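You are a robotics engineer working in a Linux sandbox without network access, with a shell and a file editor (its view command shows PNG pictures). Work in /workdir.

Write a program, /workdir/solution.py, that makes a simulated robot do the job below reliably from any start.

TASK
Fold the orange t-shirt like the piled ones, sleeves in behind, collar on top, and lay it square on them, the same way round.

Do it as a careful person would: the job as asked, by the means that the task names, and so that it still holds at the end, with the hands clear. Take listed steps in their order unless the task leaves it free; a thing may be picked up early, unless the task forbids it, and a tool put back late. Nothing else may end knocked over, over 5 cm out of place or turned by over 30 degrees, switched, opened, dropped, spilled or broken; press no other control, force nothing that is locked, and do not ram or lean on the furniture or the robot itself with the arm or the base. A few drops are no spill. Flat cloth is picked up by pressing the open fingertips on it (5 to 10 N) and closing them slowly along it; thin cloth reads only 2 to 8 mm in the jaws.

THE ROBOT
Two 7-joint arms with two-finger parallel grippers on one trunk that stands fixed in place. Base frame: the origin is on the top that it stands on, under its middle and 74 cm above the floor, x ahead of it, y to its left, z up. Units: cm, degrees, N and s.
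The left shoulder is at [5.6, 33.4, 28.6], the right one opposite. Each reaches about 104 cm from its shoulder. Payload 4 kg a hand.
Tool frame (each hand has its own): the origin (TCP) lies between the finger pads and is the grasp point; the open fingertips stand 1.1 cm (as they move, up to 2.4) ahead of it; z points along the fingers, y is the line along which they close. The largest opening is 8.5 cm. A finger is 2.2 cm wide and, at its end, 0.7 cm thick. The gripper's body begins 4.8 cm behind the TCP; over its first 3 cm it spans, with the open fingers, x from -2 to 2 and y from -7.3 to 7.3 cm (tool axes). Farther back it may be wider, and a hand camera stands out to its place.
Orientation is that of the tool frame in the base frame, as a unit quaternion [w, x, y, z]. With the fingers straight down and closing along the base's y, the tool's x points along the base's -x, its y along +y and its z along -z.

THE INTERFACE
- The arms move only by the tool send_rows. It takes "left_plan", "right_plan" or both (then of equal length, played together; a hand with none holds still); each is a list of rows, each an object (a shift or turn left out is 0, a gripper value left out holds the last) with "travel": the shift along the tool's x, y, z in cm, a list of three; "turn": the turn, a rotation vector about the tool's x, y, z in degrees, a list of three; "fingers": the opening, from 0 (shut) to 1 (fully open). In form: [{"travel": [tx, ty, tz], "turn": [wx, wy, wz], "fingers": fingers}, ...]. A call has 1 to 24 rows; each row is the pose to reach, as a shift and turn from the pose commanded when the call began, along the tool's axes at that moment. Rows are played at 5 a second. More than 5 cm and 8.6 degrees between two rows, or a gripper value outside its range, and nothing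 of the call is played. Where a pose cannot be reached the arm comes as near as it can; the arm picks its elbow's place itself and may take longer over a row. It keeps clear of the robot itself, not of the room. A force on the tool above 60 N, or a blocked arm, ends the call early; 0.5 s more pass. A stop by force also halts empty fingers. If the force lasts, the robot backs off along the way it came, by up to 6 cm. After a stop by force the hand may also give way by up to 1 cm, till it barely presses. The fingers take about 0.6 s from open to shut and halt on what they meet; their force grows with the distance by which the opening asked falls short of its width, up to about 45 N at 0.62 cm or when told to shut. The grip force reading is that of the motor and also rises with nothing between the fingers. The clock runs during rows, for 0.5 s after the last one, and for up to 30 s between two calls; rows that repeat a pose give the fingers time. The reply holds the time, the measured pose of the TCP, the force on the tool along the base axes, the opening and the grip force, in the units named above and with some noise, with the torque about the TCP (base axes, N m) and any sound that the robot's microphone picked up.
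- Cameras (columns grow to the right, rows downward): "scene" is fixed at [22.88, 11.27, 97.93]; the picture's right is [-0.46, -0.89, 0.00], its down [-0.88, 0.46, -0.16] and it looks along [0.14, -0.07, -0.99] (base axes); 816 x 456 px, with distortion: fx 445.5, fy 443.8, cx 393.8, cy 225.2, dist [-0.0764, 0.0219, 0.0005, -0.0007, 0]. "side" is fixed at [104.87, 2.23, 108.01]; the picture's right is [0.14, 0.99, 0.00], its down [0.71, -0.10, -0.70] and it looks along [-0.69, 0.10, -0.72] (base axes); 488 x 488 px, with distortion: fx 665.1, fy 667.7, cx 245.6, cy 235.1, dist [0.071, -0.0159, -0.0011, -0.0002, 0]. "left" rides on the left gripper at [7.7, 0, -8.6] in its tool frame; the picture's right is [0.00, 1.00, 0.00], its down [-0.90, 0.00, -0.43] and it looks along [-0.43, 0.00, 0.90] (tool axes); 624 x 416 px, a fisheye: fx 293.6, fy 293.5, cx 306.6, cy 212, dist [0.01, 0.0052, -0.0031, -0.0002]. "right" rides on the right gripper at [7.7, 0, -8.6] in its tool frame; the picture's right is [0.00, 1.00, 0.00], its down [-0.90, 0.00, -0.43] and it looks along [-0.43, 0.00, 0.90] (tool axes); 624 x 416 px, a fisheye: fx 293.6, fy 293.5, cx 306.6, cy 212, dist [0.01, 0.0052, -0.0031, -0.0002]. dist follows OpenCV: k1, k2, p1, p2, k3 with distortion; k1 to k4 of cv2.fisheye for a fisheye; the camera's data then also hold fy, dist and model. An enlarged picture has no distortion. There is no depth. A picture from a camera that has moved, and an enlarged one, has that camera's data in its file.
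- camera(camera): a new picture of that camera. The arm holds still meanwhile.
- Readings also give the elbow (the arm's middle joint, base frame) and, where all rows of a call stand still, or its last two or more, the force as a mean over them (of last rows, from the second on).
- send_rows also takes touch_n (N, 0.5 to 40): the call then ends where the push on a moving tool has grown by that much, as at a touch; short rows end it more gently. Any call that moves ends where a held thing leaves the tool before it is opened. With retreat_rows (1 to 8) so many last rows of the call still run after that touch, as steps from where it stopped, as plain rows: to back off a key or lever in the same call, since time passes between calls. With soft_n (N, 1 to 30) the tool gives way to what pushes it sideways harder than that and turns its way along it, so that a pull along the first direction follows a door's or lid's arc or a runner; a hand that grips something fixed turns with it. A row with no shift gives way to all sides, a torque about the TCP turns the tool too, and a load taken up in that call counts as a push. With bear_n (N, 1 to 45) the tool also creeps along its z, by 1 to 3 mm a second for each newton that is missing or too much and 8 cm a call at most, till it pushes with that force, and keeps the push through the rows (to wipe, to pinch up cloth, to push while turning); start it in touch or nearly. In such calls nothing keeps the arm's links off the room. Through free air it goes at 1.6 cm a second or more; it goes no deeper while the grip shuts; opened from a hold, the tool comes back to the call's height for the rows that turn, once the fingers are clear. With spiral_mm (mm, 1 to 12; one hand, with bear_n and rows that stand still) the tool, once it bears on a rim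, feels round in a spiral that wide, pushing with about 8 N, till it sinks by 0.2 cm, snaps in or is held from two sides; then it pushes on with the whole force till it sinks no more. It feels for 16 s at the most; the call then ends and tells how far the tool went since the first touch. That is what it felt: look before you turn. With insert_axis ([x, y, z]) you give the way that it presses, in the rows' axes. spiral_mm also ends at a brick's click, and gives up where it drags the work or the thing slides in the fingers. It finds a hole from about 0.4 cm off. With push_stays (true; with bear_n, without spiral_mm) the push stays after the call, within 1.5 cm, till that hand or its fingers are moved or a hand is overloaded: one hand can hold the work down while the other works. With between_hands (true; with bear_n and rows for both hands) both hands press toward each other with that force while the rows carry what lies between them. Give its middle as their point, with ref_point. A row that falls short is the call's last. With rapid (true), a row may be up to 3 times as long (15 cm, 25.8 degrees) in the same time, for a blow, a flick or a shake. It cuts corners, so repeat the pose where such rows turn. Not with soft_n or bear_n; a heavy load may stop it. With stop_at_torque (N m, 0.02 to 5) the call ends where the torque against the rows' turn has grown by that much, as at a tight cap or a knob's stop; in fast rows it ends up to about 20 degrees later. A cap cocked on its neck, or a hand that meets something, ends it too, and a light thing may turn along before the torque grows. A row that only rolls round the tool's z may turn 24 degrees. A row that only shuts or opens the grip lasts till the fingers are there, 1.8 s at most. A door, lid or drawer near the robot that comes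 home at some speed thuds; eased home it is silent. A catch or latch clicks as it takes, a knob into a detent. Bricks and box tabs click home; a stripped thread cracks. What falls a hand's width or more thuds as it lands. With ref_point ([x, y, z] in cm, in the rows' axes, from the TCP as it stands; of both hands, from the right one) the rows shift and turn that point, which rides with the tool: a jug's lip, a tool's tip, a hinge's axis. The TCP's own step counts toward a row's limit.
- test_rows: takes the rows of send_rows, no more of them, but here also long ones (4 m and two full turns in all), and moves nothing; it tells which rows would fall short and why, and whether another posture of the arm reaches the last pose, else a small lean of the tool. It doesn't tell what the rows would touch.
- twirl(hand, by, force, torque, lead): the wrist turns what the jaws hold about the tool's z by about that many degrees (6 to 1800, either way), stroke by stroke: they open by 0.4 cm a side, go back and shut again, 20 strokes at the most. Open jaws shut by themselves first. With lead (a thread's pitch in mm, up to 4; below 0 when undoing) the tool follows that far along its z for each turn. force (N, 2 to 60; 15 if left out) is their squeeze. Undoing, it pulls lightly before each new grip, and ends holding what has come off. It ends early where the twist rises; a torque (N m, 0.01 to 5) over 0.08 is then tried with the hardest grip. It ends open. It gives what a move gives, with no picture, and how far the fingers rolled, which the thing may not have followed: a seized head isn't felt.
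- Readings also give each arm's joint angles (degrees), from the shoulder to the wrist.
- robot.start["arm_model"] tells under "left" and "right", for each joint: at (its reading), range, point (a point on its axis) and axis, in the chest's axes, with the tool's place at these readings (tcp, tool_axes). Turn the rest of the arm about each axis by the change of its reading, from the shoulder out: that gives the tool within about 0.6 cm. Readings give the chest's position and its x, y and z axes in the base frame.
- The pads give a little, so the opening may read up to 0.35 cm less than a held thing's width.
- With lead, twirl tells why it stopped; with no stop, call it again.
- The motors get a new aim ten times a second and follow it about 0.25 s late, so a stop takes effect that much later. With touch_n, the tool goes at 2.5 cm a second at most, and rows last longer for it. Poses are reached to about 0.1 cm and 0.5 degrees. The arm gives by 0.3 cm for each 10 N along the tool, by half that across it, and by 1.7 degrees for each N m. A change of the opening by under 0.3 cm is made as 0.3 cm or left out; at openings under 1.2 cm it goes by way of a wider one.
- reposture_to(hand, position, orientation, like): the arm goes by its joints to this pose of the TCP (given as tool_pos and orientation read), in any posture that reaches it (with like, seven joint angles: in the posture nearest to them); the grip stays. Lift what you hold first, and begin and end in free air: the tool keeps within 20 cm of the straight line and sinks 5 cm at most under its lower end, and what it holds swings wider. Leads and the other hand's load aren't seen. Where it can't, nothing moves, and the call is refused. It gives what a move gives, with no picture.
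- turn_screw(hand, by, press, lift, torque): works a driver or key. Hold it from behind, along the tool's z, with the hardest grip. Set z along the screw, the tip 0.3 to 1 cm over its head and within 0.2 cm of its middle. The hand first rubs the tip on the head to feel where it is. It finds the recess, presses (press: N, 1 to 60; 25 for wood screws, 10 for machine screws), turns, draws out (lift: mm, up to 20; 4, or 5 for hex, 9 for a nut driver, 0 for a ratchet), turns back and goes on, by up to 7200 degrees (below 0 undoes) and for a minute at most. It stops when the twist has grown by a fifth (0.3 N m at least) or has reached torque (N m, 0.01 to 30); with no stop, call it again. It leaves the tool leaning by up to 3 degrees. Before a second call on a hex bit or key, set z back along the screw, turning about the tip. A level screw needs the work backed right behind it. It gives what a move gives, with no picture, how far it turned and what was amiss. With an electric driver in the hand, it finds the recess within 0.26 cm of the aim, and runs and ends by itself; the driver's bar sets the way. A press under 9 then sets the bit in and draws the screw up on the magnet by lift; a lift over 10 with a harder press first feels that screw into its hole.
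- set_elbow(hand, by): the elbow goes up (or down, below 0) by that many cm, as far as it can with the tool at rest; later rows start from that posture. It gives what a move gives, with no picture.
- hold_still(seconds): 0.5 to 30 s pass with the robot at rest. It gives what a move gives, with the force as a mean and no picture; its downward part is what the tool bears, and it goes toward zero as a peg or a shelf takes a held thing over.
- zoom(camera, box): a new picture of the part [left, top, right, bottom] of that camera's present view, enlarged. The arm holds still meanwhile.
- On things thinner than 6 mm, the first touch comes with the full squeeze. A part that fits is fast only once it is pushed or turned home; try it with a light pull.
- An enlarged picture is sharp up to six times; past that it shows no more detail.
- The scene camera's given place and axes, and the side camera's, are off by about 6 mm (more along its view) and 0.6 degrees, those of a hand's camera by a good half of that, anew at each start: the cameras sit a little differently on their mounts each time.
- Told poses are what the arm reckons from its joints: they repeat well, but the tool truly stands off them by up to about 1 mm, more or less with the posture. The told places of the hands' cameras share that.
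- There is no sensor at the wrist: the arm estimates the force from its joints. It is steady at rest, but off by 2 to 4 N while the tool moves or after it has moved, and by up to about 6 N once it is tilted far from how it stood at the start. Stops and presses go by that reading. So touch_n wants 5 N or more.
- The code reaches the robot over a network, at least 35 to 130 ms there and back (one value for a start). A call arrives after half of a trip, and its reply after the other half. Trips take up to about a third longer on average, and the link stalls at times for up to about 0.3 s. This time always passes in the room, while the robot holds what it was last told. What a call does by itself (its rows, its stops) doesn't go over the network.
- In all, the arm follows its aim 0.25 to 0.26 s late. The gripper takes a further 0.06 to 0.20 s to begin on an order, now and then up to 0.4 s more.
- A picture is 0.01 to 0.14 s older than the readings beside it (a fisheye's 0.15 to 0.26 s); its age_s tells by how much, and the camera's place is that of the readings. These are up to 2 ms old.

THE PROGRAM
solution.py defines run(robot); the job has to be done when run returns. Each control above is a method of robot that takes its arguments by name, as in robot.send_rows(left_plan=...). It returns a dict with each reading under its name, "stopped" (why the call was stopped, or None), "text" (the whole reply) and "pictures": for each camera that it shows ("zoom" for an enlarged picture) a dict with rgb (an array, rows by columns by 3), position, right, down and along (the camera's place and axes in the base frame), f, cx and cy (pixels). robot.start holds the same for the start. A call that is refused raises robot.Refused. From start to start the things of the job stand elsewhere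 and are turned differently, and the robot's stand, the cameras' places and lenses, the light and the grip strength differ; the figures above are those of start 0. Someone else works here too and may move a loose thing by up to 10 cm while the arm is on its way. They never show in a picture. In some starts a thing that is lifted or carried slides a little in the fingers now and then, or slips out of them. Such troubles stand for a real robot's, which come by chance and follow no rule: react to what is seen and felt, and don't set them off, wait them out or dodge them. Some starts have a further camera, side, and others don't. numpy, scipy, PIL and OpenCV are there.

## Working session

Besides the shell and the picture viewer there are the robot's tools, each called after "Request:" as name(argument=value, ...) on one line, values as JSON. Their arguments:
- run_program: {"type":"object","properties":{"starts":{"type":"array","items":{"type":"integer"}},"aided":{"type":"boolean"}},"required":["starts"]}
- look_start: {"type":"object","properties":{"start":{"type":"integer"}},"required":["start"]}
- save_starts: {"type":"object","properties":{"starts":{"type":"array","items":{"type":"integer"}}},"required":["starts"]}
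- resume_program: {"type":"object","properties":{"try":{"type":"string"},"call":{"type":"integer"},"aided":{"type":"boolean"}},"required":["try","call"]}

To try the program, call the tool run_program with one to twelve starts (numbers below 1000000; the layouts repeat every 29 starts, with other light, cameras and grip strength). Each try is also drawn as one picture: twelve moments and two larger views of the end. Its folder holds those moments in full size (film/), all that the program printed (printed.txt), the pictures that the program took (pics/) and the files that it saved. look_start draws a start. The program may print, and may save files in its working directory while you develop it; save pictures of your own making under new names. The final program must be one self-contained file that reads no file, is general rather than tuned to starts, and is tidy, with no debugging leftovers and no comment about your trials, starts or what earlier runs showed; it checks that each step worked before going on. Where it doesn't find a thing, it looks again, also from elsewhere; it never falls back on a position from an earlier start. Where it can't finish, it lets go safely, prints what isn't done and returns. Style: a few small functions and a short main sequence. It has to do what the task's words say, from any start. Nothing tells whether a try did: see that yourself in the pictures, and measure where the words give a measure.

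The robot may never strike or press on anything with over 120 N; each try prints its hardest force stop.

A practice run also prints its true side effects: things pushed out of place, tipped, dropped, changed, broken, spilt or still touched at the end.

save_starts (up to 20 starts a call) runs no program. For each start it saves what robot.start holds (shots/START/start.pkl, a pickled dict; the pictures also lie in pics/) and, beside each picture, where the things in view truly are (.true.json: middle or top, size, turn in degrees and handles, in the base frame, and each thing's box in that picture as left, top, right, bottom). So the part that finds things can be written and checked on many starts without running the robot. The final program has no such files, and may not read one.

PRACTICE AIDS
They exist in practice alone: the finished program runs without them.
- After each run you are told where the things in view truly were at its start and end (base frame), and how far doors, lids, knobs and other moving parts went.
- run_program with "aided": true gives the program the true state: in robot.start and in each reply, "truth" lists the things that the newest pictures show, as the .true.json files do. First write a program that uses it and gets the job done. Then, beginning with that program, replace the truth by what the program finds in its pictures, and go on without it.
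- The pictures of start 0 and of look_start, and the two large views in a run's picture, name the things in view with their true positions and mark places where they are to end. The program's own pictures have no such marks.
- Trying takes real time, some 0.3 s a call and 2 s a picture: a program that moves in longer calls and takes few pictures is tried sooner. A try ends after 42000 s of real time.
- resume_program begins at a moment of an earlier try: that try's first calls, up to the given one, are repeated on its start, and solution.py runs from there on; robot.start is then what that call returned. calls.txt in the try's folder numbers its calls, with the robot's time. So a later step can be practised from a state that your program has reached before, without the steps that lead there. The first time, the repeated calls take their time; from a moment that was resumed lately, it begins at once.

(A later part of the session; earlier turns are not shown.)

```bash
cd /workdir; python3 dev/brief.py $(ls runs | grep ^023) | cut -c1-330; python3 tmp/f10.py 023; python3 tmp/f2.py 023
```

```text
== 023_start522

11 t32 [1.86 1.73 0.85 1.28 1.21 1.97] draw_out r(35,13,2)3.04 
13 t36 [] draw_out r(35,13,0)0.43 ->r(30,-18) 
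27 t60 [] open_out l(16,20,2)2.95 r(30,-16,2)3.04 
30 t65 [] open_out l(17,20,1)0.29 r(30,-16,1)0.4 taut43 ->l(23,28) r(8,-12) 
47 t94 [0.49 0.49 0.48 1.04 1.09 1.41] spread l(45,9,2)2.95 r(32,-15,2)3.04 
50 t99 [] spread l(44,10,0)0.4 r(32,-14,0)0.23 ->l(36,-21) r(9,-21) 
64 t128 [0.52 0.51 0.46 1.06 0.74 0.74 RFF] spread l(36,-12,2)3.08 r(10,-17,2)3.01 
67 t133 [] spread l(35,-11,0)0.36 r(9,-16,1)0.36 ->l(36,-21) r(9,-20) 
82 t167 [0.45 0.45 0.44 0.90 0.79 1.36] spread l(36,-12,2)3.04 r(10,-19,2)3.04 
85 t172 [] spread l(36,-11,1)0.32 r(10,-17,1)0.43 ->l(36,-20) r(9,-21) 
98 t201 [1.01 0.88 0.44 0.78 0.86 1.41] draw_out l(31,11,2)2.95 
100 t204 [] draw_out l(32,11,0)0.32 ->l(58,10) 
113 t224 [] open_out l(57,11,2)3.04 r(20,-3,2)3.01 
116 t230 [] open_out l(57,11,0)0.32 r(20,-3,1)0.4 taut45 ->l(21,30) r(6,-12) 
132 t257 [1.64 1.07 0.58 1.06 1.23 1.51] spread l(33,-7,2)3.04 r(8,-14,2)2.95 
135 t262 [] spread l(33,-6,0)0.36 r(8,-13,1)0.29 ->l(36,-21) r(9,-21) 
148 t288 [0.48 0.47 0.37 0.99 0.97 0.70 RFF] spread l(36,-12,2)2.95 r(10,-17,3)3.01 
151 t293 [] spread l(36,-11,1)0.23 r(9,-16,1)0.36 ->l(36,-21) r(9,-21) 
165 t325 [0.74 0.75 0.46 0.88 0.94 1.31] draw_out l(9,-20,2)2.95 
167 t328 [] draw_out l(9,-20,0)0.4 ->l(58,10) 
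180 t350 [] open_out l(58,10,2)2.95 r(25,-6,2)3.04 
183 t356 [] open_out l(58,10,0)0.43 r(25,-6,1)0.4 taut43 ->l(20,28) r(6,-12) 
200 t391 [1.97 0.96 0.52 1.11 1.09 1.54] spread l(32,3,2)2.95 r(21,26,2)3.04 
203 t396 [] spread l(31,4,0)0.4 r(20,27,1)0.36 ->l(35,-21) r(10,-21) 
218 t424 [1.29 1.29 0.71 1.06 0.52 1.55] spread l(35,19,2)3.08 r(39,-6,2)3.04 
221 t430 [] spread l(34,18,0)0.2 r(38,-6,0)0.36 ->l(24,28) r(5,13) 
236 t453 [0.38 0.37 0.43 0.96 0.79 0.70 RTT 0.64 0.46] tuck l(8,13,2)3.04 r(30,-16,2)3.04 
239 t458 [] tuck l(8,13,1)0.36 r(30,-16,0)0.4 ->l(7,12) r(28,-17) 
252 t474 [0.76 0.30] tuck l(19,23,2)3.04 r(43,-5,2)3.01 
255 t479 [] tuck l(19,23,1)0.36 r(43,-5,0)0.36 <wall>
== 023_start526

11 t35 [1.74 1.67 1.02 1.28 1.18 1.97] draw_out r(29,-14,2)3.04 
13 t38 [] draw_out r(29,-14,1)0.47 ->r(28,-52) 
27 t64 [] open_out l(30,-15,2)3.04 r(27,-53,2)2.96 
30 t69 [] open_out l(30,-15,0)0.36 r(27,-53,0)0.36 taut45 ->l(17,-8) r(9,-51) 
46 t102 [0.44 0.43 0.53 1.22 1.25 1.35] spread l(44,-25,2)3.08 r(36,-50,2)3.04 
49 t107 [] spread l(43,-24,0)0.36 r(35,-50,0)0.4 ->l(25,-0) r(50,-5) 
65 t137 [0.43 0.42 0.34 0.61 RTT 0.56 0.10] tuck l(45,-8,2)3.04 r(36,-43,2)2.96 
68 t143 [] tuck l(45,-8,0)0.32 r(36,-43,0)0.36 ->l(47,-8) r(38,-44) 
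82 t164 [0.65 0.12] tuck l(29,-4,2)3.0 r(22,-41,3)3.04 
85 t169 [] tuck l(29,-4,0)0.25 r(22,-41,1)0.4 ->l(28,-4) r(21,-40) <box (33.4,-25.3) -101.6 42.7 x 19.5> 
101 t196 [0.65 0.13] pile_up l(29,-23,2)6.04 r(38,-25,2)6.04 
104 t202 [] pile_up l(29,-23,1)0.47 r(39,-25,1)0.84 ->l(40,13) r(37,3) <flaws {edges: 0.47, size: 0.39, sticks: 0.5, smooth: 0.46, square: 0.57, front: 0.43, collar: 0.3, pile: 0.0}> <The shirt lies folded on the pile.>
== 023_start528

11 t33 [1.74 1.72 0.87 1.26 1.16 1.96] draw_out r(18,-1,2)3.04 
13 t37 [] draw_out r(18,-1,0)0.53 ->r(43,-40) 
27 t60 [] open_out l(24,-6,2)3.08 r(42,-40,2)3.0 
30 t66 [] open_out l(24,-6,0)0.43 r(42,-40,0)0.65 taut44 ->l(17,-7) r(9,-50) 
46 t97 [0.65 0.61 0.56 1.21 1.23 1.32] spread l(43,-25,2)3.0 r(36,-51,2)2.95 
49 t103 [] spread l(41,-24,0)0.24 r(35,-50,0)0.24 ->l(24,7) r(50,3) 
66 t134 [0.62 0.62 0.40 0.74 0.94 0.83 RTT 0.77 0.12] tuck l(45,-0,2)2.95 r(36,-36,2)3.04 
69 t140 [] tuck l(45,-0,0)0.4 r(36,-36,0)0.36 ->l(47,-1) r(38,-36) 
83 t162 [0.76 0.16] tuck l(29,4,2)3.0 r(22,-34,3)3.0 
86 t168 [] tuck l(29,3,0)0.24 r(22,-34,1)0.4 ->l(28,4) r(21,-34) <box (33.1,-17.3) -100.2 43.3 x 18.8> 
101 t188 [0.81 0.13] pile_up l(28,-15,2)6.0 r(39,-17,3)6.0 
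104 t194 [] pile_up l(29,-16,1)0.72 r(39,-17,1)0.72 ->l(39,28) r(43,18) <flaws {edges: 0.2, size: 0.15, sticks: 0.22, smooth: 0.71, square: 0.42, front: 0.22, collar: 0.2, pile: 0.0}> <The shirt lies folded on the pile.>
== 023_start534

12 t38 [1.83 1.70 0.39 1.27 1.21 1.95] draw_out r(26,-0,2)2.95 
14 t41 [] draw_out r(26,-0,0)0.43 ->r(32,28) 
29 t69 [] open_out l(34,27,2)3.0 r(54,-5,2)3.0 
32 t74 [] open_out l(34,27,1)0.6 r(54,-5,0)0.43 taut42 ->l(24,48) r(17,8) 
48 t102 [0.35 0.34 0.58 1.23 1.22 1.25] spread l(50,36,2)2.95 r(44,11,2)2.95 
51 t107 [] spread l(49,36,0)0.32 r(43,10,0)0.15 
53 t109 [] spread r(44,12,2)4.48 
55 t113 [] spread r(43,12,0)0.32 ->l(22,40) r(48,45) 
70 t146 [0.52 0.51 0.27 0.69 RFT] spread l(23,38,2)3.04 r(48,44,3)3.0 
73 t151 [] spread l(24,37,1)0.28 r(48,44,1)0.24 ->l(19,25) r(19,0) 
88 t182 [0.98 0.98 0.56 0.65 0.75 1.24] spread l(57,19,2)3.08 r(52,-6,2)3.0 
91 t187 [] spread l(56,19,0)0.41 r(51,-5,0)0.43 ->l(40,36) r(62,24) 
106 t216 [0.45 0.44 0.35 0.70 0.80 0.49 RTF 0.50 0.14] tuck l(41,32,2)2.95 r(26,2,2)3.04 
109 t221 [] tuck l(41,32,0)0.6 r(26,2,0)0.32 ->l(39,33) r(24,3) 
122 t241 [0.30 0.18] tuck l(54,27,2)2.95 r(40,-5,2)3.0 
125 t246 [] tuck l(54,27,0)0.36 r(40,-5,0)0.24 ->l(55,27) r(41,-5) <box (39.7,15.1) 65.9 41.8 x 20.2> 
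140 t268 [0.45 0.19] pile_up l(33,16,2)6.03 r(44,11,2)6.03 
143 t274 [] pile_up l(34,16,0)0.76 r(44,11,1)0.76 ->l(16,-12) r(18,-23) <flaws {edges: 0.88, size: 1.2, sticks: 0.44, smooth: 0.19, square: 0.66, front: 0.36, collar: 0.86, pile: 0.0}> <Folding again: its size is not that of the others> <box (26.2,-15.8) 11.9 25.2 x 19.2> 
161 t306 [0.22] spread l(32,-8,6)3.0 r(36,-20,7)3.04 
164 t311 [] spread l(32,-9,5)0.52 r(35,-20,5)0.43 ->l(48,36) r(58,30) 
176 t333 [1.47 1.21 0.73 0.89 1.24 1.32] draw_out l(52,35,2)3.0 
178 t336 [] draw_out l(51,35,0)0.36 ->l(40,43) 
192 t360 [] open_out l(40,42,2)2.95 r(55,7,2)3.04 
195 t366 [] open_out l(40,42,1)0.48 r(55,7,0)0.2 taut45 ->l(25,50) r(17,6) 
211 t395 [1.37 1.07 0.55 1.19 1.21 1.45] spread l(19,6,2)3.04 r(44,17,2)3.04 
214 t400 [] spread l(19,7,1)0.24 r(43,18,1)0.36 ->l(19,26) r(19,-0) 
229 t431 [0.23 0.23 0.38 1.02 1.05 0.60 RFF] spread l(24,25,2)3.0 r(23,-1,2)3.0 
232 t436 [] spread l(25,26,1)0.41 r(24,-1,0)0.41 ->l(22,40) r(48,45) 
246 t466 [0.82 0.82 0.31 0.79] spread l(54,10,2)3.0 r(29,5,2)3.0 
249 t471 [] spread l(54,10,0)0.41 r(29,6,0)0.36 ->l(40,36) r(62,24) 
266 t506 [0.65 0.64 0.48 1.06 0.78 0.72 RTF 0.78 0.53] tuck l(42,31,2)3.04 r(23,1,2)3.04 
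269 t511 [] tuck l(43,31,0)0.41 r(24,1,0)0.36 ->l(41,32) r(22,2) 
282 t529 [0.78 0.39] tuck l(56,24,2)2.95 r(38,-7,2)3.04 
285 t535 [] tuck l(56,24,0)0.43 r(38,-7,0)0.32 ->l(57,23) r(39,-7) <wall>
== 023_start537

11 t34 [1.73 1.72 1.23 1.27 1.19 1.96] draw_out r(22,-3,2)3.0 
13 t38 [] draw_out r(22,-3,0)0.4 ->r(30,-50) 
27 t64 [] open_out l(24,-11,2)2.95 r(29,-49,2)3.0 
30 t69 [] open_out l(24,-11,0)0.43 r(29,-49,0)0.48 taut43 ->l(15,-8) r(7,-51) 
46 t97 [0.51 0.50 0.48 1.19 1.19 1.33] spread l(41,-27,2)3.0 r(31,-52,2)3.04 
49 t102 [] spread l(40,-26,0)0.43 r(30,-51,1)0.43 ->l(51,-36) r(28,-49) 
66 t138 [0.57 0.56 0.30 0.55 RTT 0.51 0.11] tuck l(14,-12,2)3.0 r(28,-43,2)3.0 
69 t144 [] tuck l(14,-12,0)0.43 r(28,-43,1)0.4 ->l(12,-12) r(27,-44) 
82 t164 [0.54 0.11] tuck l(26,-4,2)3.0 r(44,-36,2)2.95 
85 t169 [] tuck l(26,-4,0)0.36 r(44,-36,0)0.32 ->l(27,-4) r(45,-36) <box (26.9,-23.5) 117.4 42.2 x 19.1> 
101 t194 [0.43 0.13] pile_up l(33,-22,3)6.04 r(23,-27,2)6.04 
104 t200 [] pile_up l(33,-22,1)0.55 r(23,-27,1)1.36 ->l(40,12) r(34,2) <flaws {edges: 0.6, size: 0.58, sticks: 0.84, smooth: 1.35, square: 0.62, front: 0.24, collar: 0.28, pile: 0.0}> <Folding again: it is not smooth> <box (29.9,10.8) 150.6 21.7 x 20.4> 
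121 t230 [0.15] spread l(26,20,7)2.95 r(21,10,6)3.04 
124 t235 [] spread l(27,20,5)0.12 r(21,10,5)0.29 
126 t238 [] spread l(26,19,6)4.51 
128 t241 [] spread l(27,18,5)0.4 ->l(9,-12) r(9,-23) 
141 t274 [0.95 0.94 0.40 1.08 1.12 1.07] draw_out l(10,-24,2)3.0 
143 t277 [] draw_out l(10,-24,0)0.4 ->l(33,-45) 
158 t309 [] open_out l(12,-12,2)2.95 r(32,-45,2)3.0 
161 t314 [] open_out l(12,-13,0)0.36 r(32,-45,0)0.43 taut43 ->l(14,-10) r(7,-52) 
177 t348 [1.90 1.32 0.51 0.94 1.09 1.72] spread l(31,-37,2)3.04 r(8,-50,2)3.0 
180 t353 [] spread l(30,-37,1)0.36 r(8,-50,1)0.48 ->l(19,1) r(46,1) 
193 t380 [1.29 1.23 1.01 1.08 1.25 1.57] draw_out r(45,-1,2)3.08 
195 t384 [] draw_out r(45,-1,0)0.43 ->r(42,-45) 
209 t410 [] open_out l(24,-11,2)3.04 r(41,-44,2)3.0 
212 t415 [] open_out l(24,-12,1)0.36 r(41,-44,0)0.43 taut41 ->l(14,-13) r(7,-53) 
228 t446 [1.65 1.21 0.52 0.71 0.97 1.45] spread l(27,-48,3)2.95 r(6,-50,2)3.04 
231 t451 [] spread l(26,-47,1)0.32 r(6,-50,1)0.29 <wall>
== 023_start538

11 t35 [1.74 1.73 1.29 1.28 1.19 1.97] draw_out r(26,14,2)3.04 
13 t38 [] draw_out r(26,14,1)0.4 ->r(30,-15) 
27 t65 [] open_out l(19,22,2)3.0 r(30,-14,2)2.96 
30 t70 [] open_out l(19,22,1)0.36 r(30,-14,1)0.6 taut42 ->l(24,30) r(10,-9) 
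47 t99 [0.49 0.44 0.60 1.23 1.24 1.29] spread l(48,10,2)3.0 r(34,-13,2)2.96 
50 t105 [] spread l(47,11,0)0.4 r(33,-12,0)0.36 ->l(51,-8) r(28,-21) 
65 t129 [0.45 0.45 0.30 0.84 RTT 0.81 0.15] tuck l(11,10,2)3.04 r(30,-17,2)3.0 
68 t134 [] tuck l(11,10,0)0.4 r(30,-17,1)0.32 ->l(9,9) r(28,-18) 
82 t154 [1.02 0.14] tuck l(23,20,2)2.96 r(43,-6,2)2.96 
85 t159 [] tuck l(23,20,0)0.4 r(43,-6,0)0.28 ->l(23,21) r(44,-5) 
98 t176 [0.65 0.14] tuck l(10,10,2)3.0 r(30,-18,2)3.0 
101 t181 [] tuck l(10,10,1)0.36 r(30,-18,1)0.48 ->l(9,10) r(29,-19) <box (25.9,1.4) 127.2 41.2 x 20.3> 
118 t207 [0.57 0.16] pile_up l(33,4,2)6.04 r(23,-4,2)6.04 
121 t212 [] pile_up l(33,4,1)0.8 r(23,-4,0)0.72 ->l(51,23) r(40,20) <flaws {edges: 0.61, size: 1.05, sticks: 0.8, smooth: 0.52, square: 0.63, front: 0.13, collar: 0.22, pile: 0.0}> <Folding again: its size is not that of the others> <box (43.4,30.5) 108.9 23.6 x 21.2> 
139 t244 [0.08] spread l(46,40,6)3.04 r(35,36,7)3.0 
142 t249 [] spread l(47,39,5)0.36 r(35,35,5)0.36 ->l(22,26) r(12,21) 
154 t276 [1.25 1.26 0.91 1.15 1.06 1.35] draw_out r(22,26,2)3.04 
156 t279 [] draw_out r(22,26,0)0.4 ->r(30,-15) 
170 t305 [] open_out l(16,23,2)2.96 r(30,-14,2)3.0 
173 t311 [] open_out l(16,22,1)0.4 r(30,-14,1)0.4 taut41 ->l(20,27) r(6,-10) 
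189 t338 [1.31 1.23 0.66 1.29 1.29 1.48] spread l(20,30,2)3.0 r(40,13,2)3.0 
192 t343 [] spread l(20,29,1)0.28 r(39,12,1)0.36 ->l(50,-9) r(28,-21) 
207 t371 [0.51 0.52 0.31 0.52 RFT] spread l(47,-1,2)3.04 r(26,-17,2)2.96 
210 t377 [] spread l(46,-0,0)0.2 r(25,-16,0)0.36 ->l(8,-16) r(33,-25) 
226 t407 [0.54 0.54 0.36 0.94 0.55 1.34] spread l(22,18,2)3.04 r(46,11,2)3.04 
229 t412 [] spread l(21,16,0)0.24 r(45,10,0)0.56 ->l(22,22) r(46,13) 
242 t433 [0.46 0.46 0.23 1.03] spread l(8,-15,2)2.96 r(25,-21,2)2.96 
245 t438 [] spread l(8,-14,0)0.36 r(25,-20,0)0.32 ->l(12,-17) r(29,-24) 
257 t463 [0.78 0.78 0.34 1.35] draw_out r(44,15,2)3.0 
259 t467 [] draw_out r(43,15,1)0.36 ->r(30,-15) 
273 t493 [] open_out l(30,24,2)2.96 r(29,-13,2)3.04 
276 t498 [] open_out l(30,23,1)0.4 r(29,-13,1)0.32 taut39 ->l(19,25) r(6,-12) 
292 t525 [1.51 0.92 0.53 0.59 0.83 1.28] spread l(7,-13,2)3.0 r(26,-15,2)3.0 <wall>
== 023_start542

11 t33 [1.74 1.74 0.93 1.28 1.18 1.97] draw_out r(25,-14,2)3.05 
13 t37 [] draw_out r(25,-14,0)0.41 ->r(37,-38) 
27 t60 [] open_out l(24,1,2)3.0 r(36,-37,2)3.05 
30 t66 [] open_out l(24,0,1)0.43 r(37,-37,0)0.51 taut44 ->l(17,-8) r(9,-50) 
46 t94 [0.55 0.53 0.50 1.25 1.25 1.29] spread l(43,-24,2)2.97 r(37,-50,2)3.05 
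49 t99 [] spread l(42,-23,0)0.32 r(36,-49,0)0.41 ->l(19,13) r(46,13) 
67 t131 [0.55 0.56 0.31 0.60 RTT 0.52 0.11] tuck l(41,9,2)3.0 r(39,-26,2)2.97 
70 t137 [] tuck l(41,9,0)0.41 r(39,-26,0)0.35 ->l(43,9) r(41,-26) 
83 t154 [0.53 0.12] tuck l(24,11,2)2.97 r(24,-26,2)3.05 
86 t159 [] tuck l(24,10,0)0.35 r(24,-26,1)0.41 ->l(23,11) r(23,-26) <box (32.2,-8.7) -90.9 42.6 x 19.9> 
102 t181 [0.57 0.17] pile_up l(26,-7,2)6.05 r(38,-7,3)6.05 
105 t187 [] pile_up l(27,-7,0)0.65 r(38,-7,1)0.73 ->l(39,29) r(39,18) <flaws {edges: 0.38, size: 0.26, sticks: 0.33, smooth: 0.22, square: 0.4, front: 0.22, collar: 0.02, pile: 0.0}> <The shirt lies folded on the pile.>
== 023_start543

11 t35 [1.73 1.73 0.90 1.28 1.16 1.97] draw_out r(23,-23,3)3.0 
13 t39 [] draw_out r(23,-23,1)0.36 ->r(27,-55) 
28 t70 [] open_out l(31,-17,2)3.05 r(27,-54,2)3.05 
31 t75 [] open_out l(31,-17,0)0.17 r(27,-55,0)0.43 
33 t78 [] open_out l(31,-18,2)4.51 
35 t81 [] open_out l(30,-18,0)0.53 taut42 ->l(11,-14) r(11,-56) 
51 t111 [0.59 0.58 0.59 1.25 1.27 1.30] spread l(40,-23,2)3.05 r(38,-50,2)2.95 
54 t116 [] spread l(39,-23,0)0.43 r(36,-50,0)0.55 ->l(27,-5) r(52,-14) 
71 t149 [0.48 0.47 0.29 0.54 RTT 0.50 0.12] tuck l(46,-17,2)3.07 r(32,-49,2)2.95 
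74 t154 [] tuck l(46,-17,0)0.41 r(32,-50,0)0.36 ->l(48,-18) r(34,-50) 
87 t176 [0.67 0.14] tuck l(31,-9,2)3.0 r(18,-44,3)3.05 
90 t181 [] tuck l(31,-10,0)0.36 r(18,-44,1)0.36 ->l(30,-9) r(17,-44) <box (32.2,-30.4) -111.1 43.0 x 19.8> 
106 t206 [0.69 0.14] pile_up l(27,-27,3)6.05 r(38,-31,2)6.0 
109 t212 [] pile_up l(27,-27,1)0.79 r(38,-31,1)0.79 ->l(34,12) r(34,-0) <flaws {edges: 0.68, size: 0.86, sticks: 0.55, smooth: 0.49, square: 0.53, front: 0.17, collar: 0.33, pile: 0.0}> <Folding again: its size is not that of the others> <box (25.4,5.1) 178.0 22.7 x 20.8> 
128 t243 [0.10] spread l(18,10,6)3.0 r(17,-1,7)2.95 
131 t247 [] spread l(18,11,5)0.36 r(18,-1,5)0.48 ->l(19,-49) r(30,-53) 
145 t279 [1.14 1.14 0.96 1.24 0.99 1.50] draw_out r(17,-52,2)3.05 
147 t282 [] draw_out r(17,-52,0)0.41 ->r(27,-55) 
160 t307 [] open_out l(34,-14,2)3.0 r(27,-55,2)3.05 
163 t312 [] open_out l(34,-15,0)0.31 r(27,-55,0)0.41 taut46 ->l(10,-10) r(10,-55) 
179 t341 [1.74 1.22 0.62 1.21 1.33 1.62] spread l(12,-8,2)3.05 r(33,-22,2)2.95 
182 t346 [] spread l(11,-10,0)0.31 r(33,-23,0)0.41 ->l(20,-5) r(45,-0) 
195 t373 [0.54 0.54 0.53 0.86 0.62 0.60 RFT] spread l(46,-3,2)3.0 r(22,-10,2)3.05 
198 t379 [] spread l(47,-4,0)0.29 r(21,-10,1)0.48 ->l(27,-5) r(52,-14) 
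216 t416 [0.59 0.58 0.33 0.99 RTT 0.98 0.13] tuck l(47,-15,2)3.05 r(38,-46,2)3.05 
219 t422 [] tuck l(47,-15,1)0.29 r(38,-46,0)0.43 ->l(49,-15) r(40,-46) 
232 t440 [1.34 0.09] tuck l(32,-10,2)3.0 r(24,-44,2)3.05 
235 t446 [] tuck l(31,-10,0)0.29 r(24,-44,1)0.36 ->l(30,-10) r(23,-43) <box (34.1,-29.3) -101.5 40.0 x 18.6> 
251 t472 [0.88 0.13] pile_up l(30,-26,2)6.05 r(40,-28,2)6.0 
254 t477 [] pile_up l(30,-26,1)0.77 r(40,-28,0)0.67 ->l(34,11) r(34,2) <flaws {edges: 0.38, size: 0.56, sticks: 1.0, smooth: 0.48, square: 0.74, front: 0.29, collar: 0.01, pile: 0.0}> <Folding again: something sticks out> <box (25.5,6.7) 178.5 22.7 x 20.0> <wall>
== 023_start545

11 t36 [1.74 1.73 1.29 1.28 1.19 1.97] draw_out r(27,-7,2)2.96 
13 t39 [] draw_out r(27,-6,0)0.44 ->r(33,-50) 
27 t63 [] open_out l(32,-10,2)2.96 r(32,-50,2)3.04 
30 t68 [] open_out l(32,-11,0)0.36 r(32,-50,0)0.6 taut45 ->l(14,-8) r(7,-52) 
47 t98 [0.66 0.58 0.58 1.24 1.27 1.31] spread l(40,-24,2)2.99 r(35,-50,2)3.04 
50 t104 [] spread l(39,-24,1)0.31 r(34,-50,1)0.29 ->l(50,-38) r(28,-52) 
65 t140 [0.56 0.56 0.29 1.01] spread l(33,-4,2)3.04 r(11,-15,3)2.99 
68 t145 [] spread l(34,-5,1)0.31 r(12,-16,1)0.36 ->l(14,-8) r(14,-32) 
    75 spread/let_go/glide !! stopped in row 6 (right hand): the arm was blocked (arm near the robot's body); the commanded pose is now the
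 
83 t173 [0.42 0.42 0.18 0.52 RTT 0.54 0.13] tuck l(13,-27,2)3.04 r(50,-29,2)3.04 
86 t178 [] tuck l(14,-27,1)0.39 r(50,-29,0)0.08 
88 t181 [] tuck r(49,-28,2)4.45 
90 t185 [] tuck r(49,-28,0)0.6 ->l(13,-29) r(50,-31) 
103 t205 [0.64 0.17] tuck l(16,-14,2)2.99 r(50,-14,2)2.96 
106 t210 [] tuck l(16,-14,0)0.31 r(50,-14,0)0.23 ->l(16,-13) r(50,-13) <box (32.3,-21.7) 178.0 41.9 x 18.9> 
121 t234 [0.37 0.15] pile_up l(34,-16,3)6.01 r(34,-28,2)5.95 
124 t239 [] pile_up l(34,-16,1)0.52 r(34,-28,0)0.65 ->l(34,12) r(28,2) <flaws {edges: 0.72, size: 0.87, sticks: 0.88, smooth: 0.64, square: 0.72, front: 0.39, collar: 0.06, pile: 0.0}> <Folding again: something sticks out> <box (23.0,11.0) 150.8 22.0 x 20.9> 
141 t268 [0.23] spread l(19,20,7)2.99 r(14,10,6)2.99 
144 t273 [] spread l(20,19,5)0.44 r(14,9,5)0.16 
146 t276 [] spread r(16,10,6)4.55 
148 t279 [] spread r(16,10,5)0.44 ->l(11,-7) r(7,-18) 
160 t302 [1.35 1.33 0.70 1.14 1.43 1.42] draw_out r(46,-22,2)3.04 
162 t305 [] draw_out r(46,-22,0)0.23 ->r(33,-50) 
175 t327 [] open_out l(31,-11,2)2.99 r(33,-49,2)2.99 
178 t332 [] open_out l(31,-11,0)0.36 r(33,-49,0)0.29 taut44 ->l(14,-8) r(7,-51) 
195 t365 [1.43 1.01 0.49 1.29 1.24 1.30] spread l(34,-40,2)2.96 r(8,-49,3)2.99 
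198 t370 [] spread l(34,-40,1)0.36 r(8,-48,1)0.39 
    200 spread/hang/carry !! None ['right hand out of reach, approached as far as the arm can: row 3 (row 3: the arm would meet the other arm; short by 2.5 cm and 0.0 degrees)', 'stops so far: 1']
 ->l(51,-38) r(28,-51) 
216 t417 [0.18 0.18 0.47 0.75 0.88 0.54 RFF] spread l(47,-38,3)2.99 r(26,-49,2)2.99 
219 t423 [] spread l(46,-38,1)0.29 r(26,-48,1)0.36 ->l(24,-47) r(46,-43) 
233 t454 [0.69 0.69 0.46 1.15 1.27 1.17] spread l(46,-39,2)2.99 r(21,-45,2)2.96 
236 t459 [] spread l(46,-38,1)0.23 r(22,-44,1)0.31 <wall>
== 023_start547

11 t34 [1.73 1.73 1.45 1.29 1.21 1.97] draw_out r(24,-8,2)3.04 
13 t38 [] draw_out r(24,-8,0)0.4 ->r(37,-37) 
27 t61 [] open_out l(26,0,2)3.04 r(37,-36,2)3.0 
30 t66 [] open_out l(26,0,1)0.48 r(37,-37,0)0.53 taut43 ->l(16,-8) r(9,-50) 
47 t95 [0.49 0.49 0.57 1.22 1.24 1.35] spread l(42,-25,2)3.0 r(37,-50,2)2.96 
50 t101 [] spread l(41,-25,0)0.44 r(36,-50,0)0.53 ->l(19,13) r(46,13) 
67 t131 [0.45 0.44 0.26 0.57 RTT 0.52 0.13] tuck l(41,9,2)3.04 r(39,-27,2)2.96 
70 t136 [] tuck l(41,9,0)0.32 r(39,-27,0)0.44 ->l(43,9) r(41,-27) 
84 t159 [0.46 0.13] tuck l(24,10,2)3.04 r(25,-27,2)3.0 
87 t164 [] tuck l(24,9,0)0.23 r(24,-27,1)0.36 ->l(23,9) r(24,-27) <box (31.7,-9.4) -90.0 42.8 x 18.0> 
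103 t188 [0.69 0.12] pile_up l(27,-8,2)6.01 r(37,-8,3)6.05 
106 t193 [] pile_up l(27,-8,0)0.97 r(37,-8,1)0.48 ->l(39,28) r(39,19) <flaws {edges: 0.38, size: 0.33, sticks: 0.44, smooth: 0.25, square: 0.51, front: 0.15, collar: 0.09, pile: 0.0}> <The shirt lies folded on the pile.>
== 023_start548

11 t34 [1.73 1.71 1.13 1.25 1.15 1.96] draw_out r(22,-7,2)3.02 
13 t38 [] draw_out r(22,-7,0)0.4 ->r(25,-55) 
27 t63 [] open_out l(26,-18,2)2.99 r(25,-54,2)2.95 
30 t68 [] open_out l(26,-18,1)0.32 r(25,-54,0)0.4 taut40 ->l(13,-14) r(7,-52) 
46 t98 [0.50 0.50 0.56 1.22 1.26 1.33] spread l(43,-26,2)2.95 r(35,-52,2)2.99 
49 t103 [] spread l(42,-26,0)0.32 r(33,-51,0)0.43 ->l(17,-4) r(43,-4) 
66 t137 [0.50 0.50 0.22 0.91 RTT 0.89 0.13] tuck l(39,-8,2)3.02 r(38,-45,2)2.95 
69 t142 [] tuck l(39,-8,0)0.43 r(38,-45,0)0.43 ->l(41,-8) r(40,-45) 
82 t162 [0.86 0.13] tuck l(22,-8,2)2.95 r(23,-46,2)2.99 
85 t167 [] tuck l(22,-8,0)0.36 r(23,-46,1)0.4 ->l(21,-8) r(22,-46) <box (30.1,-27.7) -90.5 43.9 x 20.5> 
101 t195 [1.05 0.15] pile_up l(24,-27,2)6.01 r(37,-27,2)6.01 
104 t201 [] pile_up l(24,-27,0)0.79 r(37,-27,1)0.72 ->l(34,8) r(29,-4) <flaws {edges: 0.71, size: 0.95, sticks: 0.51, smooth: 1.01, square: 0.5, front: 0.16, collar: 0.43, pile: 0.0}> <Folding again: it is not smooth> <box (24.1,6.5) 155.5 23.2 x 21.3> 
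122 t233 [0.10] spread l(20,14,6)3.02 r(14,4,7)2.99 
125 t238 [] spread l(21,14,5)0.36 r(15,4,6)0.4 ->l(24,-49) r(36,-49) 
139 t270 [1.34 0.97 0.47 0.90 1.24 1.52] draw_out r(37,-10,2)2.95 
141 t273 [] draw_out r(38,-10,1)0.43 ->r(25,-55) 
154 t297 [] open_out l(22,-13,2)2.99 r(26,-55,2)2.99 
157 t302 [] open_out l(22,-14,0)0.32 r(26,-55,0)0.36 taut47 ->l(15,-7) r(6,-53) 
174 t332 [1.49 1.40 0.63 0.75 0.64 1.57] spread l(22,-9,2)2.95 r(37,-29,2)3.02 
177 t337 [] spread l(21,-10,0)0.4 r(36,-30,0)0.29 ->l(18,-45) r(42,-45) 
193 t368 [0.42 0.41 0.39 1.00 0.66 0.76 RTT 0.81 0.27] tuck l(38,-6,2)3.02 r(46,-38,2)2.95 
196 t373 [] tuck l(38,-6,0)0.36 r(46,-38,0)0.43 ->l(39,-6) r(48,-37) 
210 t397 [0.49 0.32] tuck l(21,-10,2)3.02 r(33,-43,2)2.99 
213 t402 [] tuck l(21,-10,0)0.32 r(33,-43,0)0.22 ->l(20,-10) r(32,-44) 
227 t427 [0.91 0.29] tuck l(21,-9,2)3.02 r(32,-44,2)2.95 
230 t432 [] tuck l(21,-9,0)0.36 r(32,-44,0)0.22 ->l(20,-9) r(31,-44) 
243 t450 [0.96 0.31] tuck l(21,-8,2)2.99 r(32,-44,2)3.02 
246 t456 [] tuck l(21,-9,0)0.4 r(32,-45,0)0.25 ->l(20,-9) r(31,-45) <box (34.0,-24.6) -71.8 42.8 x 19.4> 
262 t482 [1.02 0.32] pile_up l(32,-23,2)6.05 r(39,-23,2)6.05 
263 t484 [] pile_up l(32,-24,2)6.05 
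    263 pile_up/pinch/press_and_close !! stopped in row 1 (left hand): the force on the tool changed by as much as was asked (hand on the other arm); t
 
264 t485 [] pile_up r(39,-22,0)6.05 
    264 pile_up/pinch/press_and_close !! stopped in row 1 (right hand): the force on the tool changed by as much as was asked (hand on the other arm);
 
265 t487 [] pile_up l(32,-23,2)0.58 r(39,-22,1)0.76 <wall>
== 023_start550

11 t35 [1.75 1.73 1.30 1.28 1.16 1.97] draw_out r(17,12,2)3.0 
13 t39 [] draw_out r(17,12,0)0.41 ->r(30,-18) 
27 t63 [] open_out l(19,20,2)2.95 r(29,-17,2)3.0 
30 t68 [] open_out l(19,20,1)0.32 r(29,-17,1)0.6 taut41 ->l(23,28) r(9,-10) 
46 t96 [0.52 0.50 0.53 1.25 1.25 1.29] spread l(47,9,2)3.0 r(34,-14,2)2.95 
49 t101 [] spread l(46,10,0)0.41 r(33,-14,0)0.32 ->l(36,-21) r(10,-21) 
67 t135 [0.62 0.61 0.28 0.86 RTT 0.87 0.11] tuck l(13,17,2)3.0 r(14,-19,2)3.04 
70 t141 [] tuck l(13,17,0)0.36 r(14,-19,1)0.41 ->l(11,17) r(12,-19) 
83 t162 [0.98 0.09] tuck l(27,18,2)3.0 r(30,-19,2)2.95 
86 t168 [] tuck l(27,18,0)0.41 r(30,-19,0)0.41 ->l(28,18) r(30,-19) <box (19.6,-0.5) 93.4 43.4 x 18.9> 
101 t189 [0.76 0.14] pile_up l(25,-1,2)6.03 r(15,-2,2)6.03 
104 t195 [] pile_up l(26,-1,1)0.76 r(15,-2,0)0.71 ->l(55,22) r(46,17) <flaws {edges: 0.59, size: 0.72, sticks: 0.79, smooth: 0.52, square: 0.65, front: 0.19, collar: 0.79, pile: 0.0}> <The shirt lies folded on the pile.>
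12
023_start526  est -0.1 -0.1  1.7 | top  9.8 bottom -10.1 | top L 10.7 R  -8.9 bottom L  7.9 R  -8.3 | neck 11.9  1.0 rel  0.1 z 8.7 pile  164 strip 42.7 19.5
023_start528  est -0.8 -0.3  0.4 | top  9.3 bottom -11.5 | top L  8.1 R  -9.2 bottom L  7.8 R  -8.8 | neck  9.6 -0.5 rel  0.0 z 8.5 pile -162 strip 43.3 18.8
023_start534  est -0.2  0.1  0.4 | top 11.1 bottom -10.4 | top L  7.2 R  -9.6 bottom L  9.1 R  -7.3 | neck 11.8 -2.6 rel -1.4 z 8.6 pile   15 strip 41.8 20.2
023_start537  est -0.4  0.5 -0.4 | top  8.8 bottom -10.8 | top L  8.3 R  -9.6 bottom L  8.9 R  -8.3 | neck  9.3 -0.1 rel  0.5 z 9.2 pile  149 strip 42.2 19.1
023_start538  est -0.0 -0.4  0.4 | top 10.4 bottom -10.3 | top L  9.7 R  -8.2 bottom L  9.4 R  -9.6 | neck 11.0  0.1 rel -0.7 z 8.1 pile  106 strip 41.2 20.3
023_start542  est  0.1 -0.7  3.0 | top 10.5 bottom -10.5 | top L  9.7 R  -8.7 bottom L  7.6 R  -9.6 | neck 11.4 -0.0 rel -0.5 z 8.3 pile  177 strip 42.6 19.9
023_start543  est -0.4  0.8 -1.0 | top  9.5 bottom -11.1 | top L  9.0 R -10.1 bottom L  9.4 R  -7.6 | neck 10.0 -0.3 rel  0.2 z 8.2 pile -179 strip 43.0 19.8
023_start543  est -0.3  0.6  1.0 | top  9.2 bottom -10.3 | top L  8.9 R  -9.0 bottom L  8.4 R  -7.0 | neck 10.5 -0.3 rel -0.2 z 9.5 pile  179 strip 40.0 18.6
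023_start545  est -0.3 -0.1  0.3 | top 10.2 bottom -10.2 | top L 11.6 R  -5.0 bottom L  9.0 R  -9.4 | neck 10.9  0.6 rel -2.7 z 8.8 pile  151 strip 41.9 18.9
023_start547  est -0.6 -0.5  0.5 | top  9.7 bottom -10.3 | top L  8.1 R  -9.5 bottom L  7.8 R  -8.5 | neck 10.3 -0.7 rel -0.0 z 9.0 pile  178 strip 42.8 18.0
023_start548  est -0.4 -0.1 -0.0 | top  9.9 bottom -10.1 | top L  9.1 R  -9.6 bottom L  9.3 R  -9.7 | neck 10.6  0.3 rel  0.6 z 8.4 pile  154 strip 43.9 20.5
023_start550  est -0.5  0.1  1.2 | top 10.0 bottom -11.0 | top L  8.6 R  -9.3 bottom L  7.4 R  -9.1 | neck 10.5 -1.4 rel -1.0 z 8.8 pile  118 strip 43.4 18.9
[ -0.3  -0.    0.6   9.9 -10.6   9.1  -8.9   8.5  -8.6  10.7  -0.3  -0.4
   8.7]
[0.3 0.4 1.  0.6 0.4 1.2 1.3 0.7 0.9 0.8 0.9 0.9 0.4]
```

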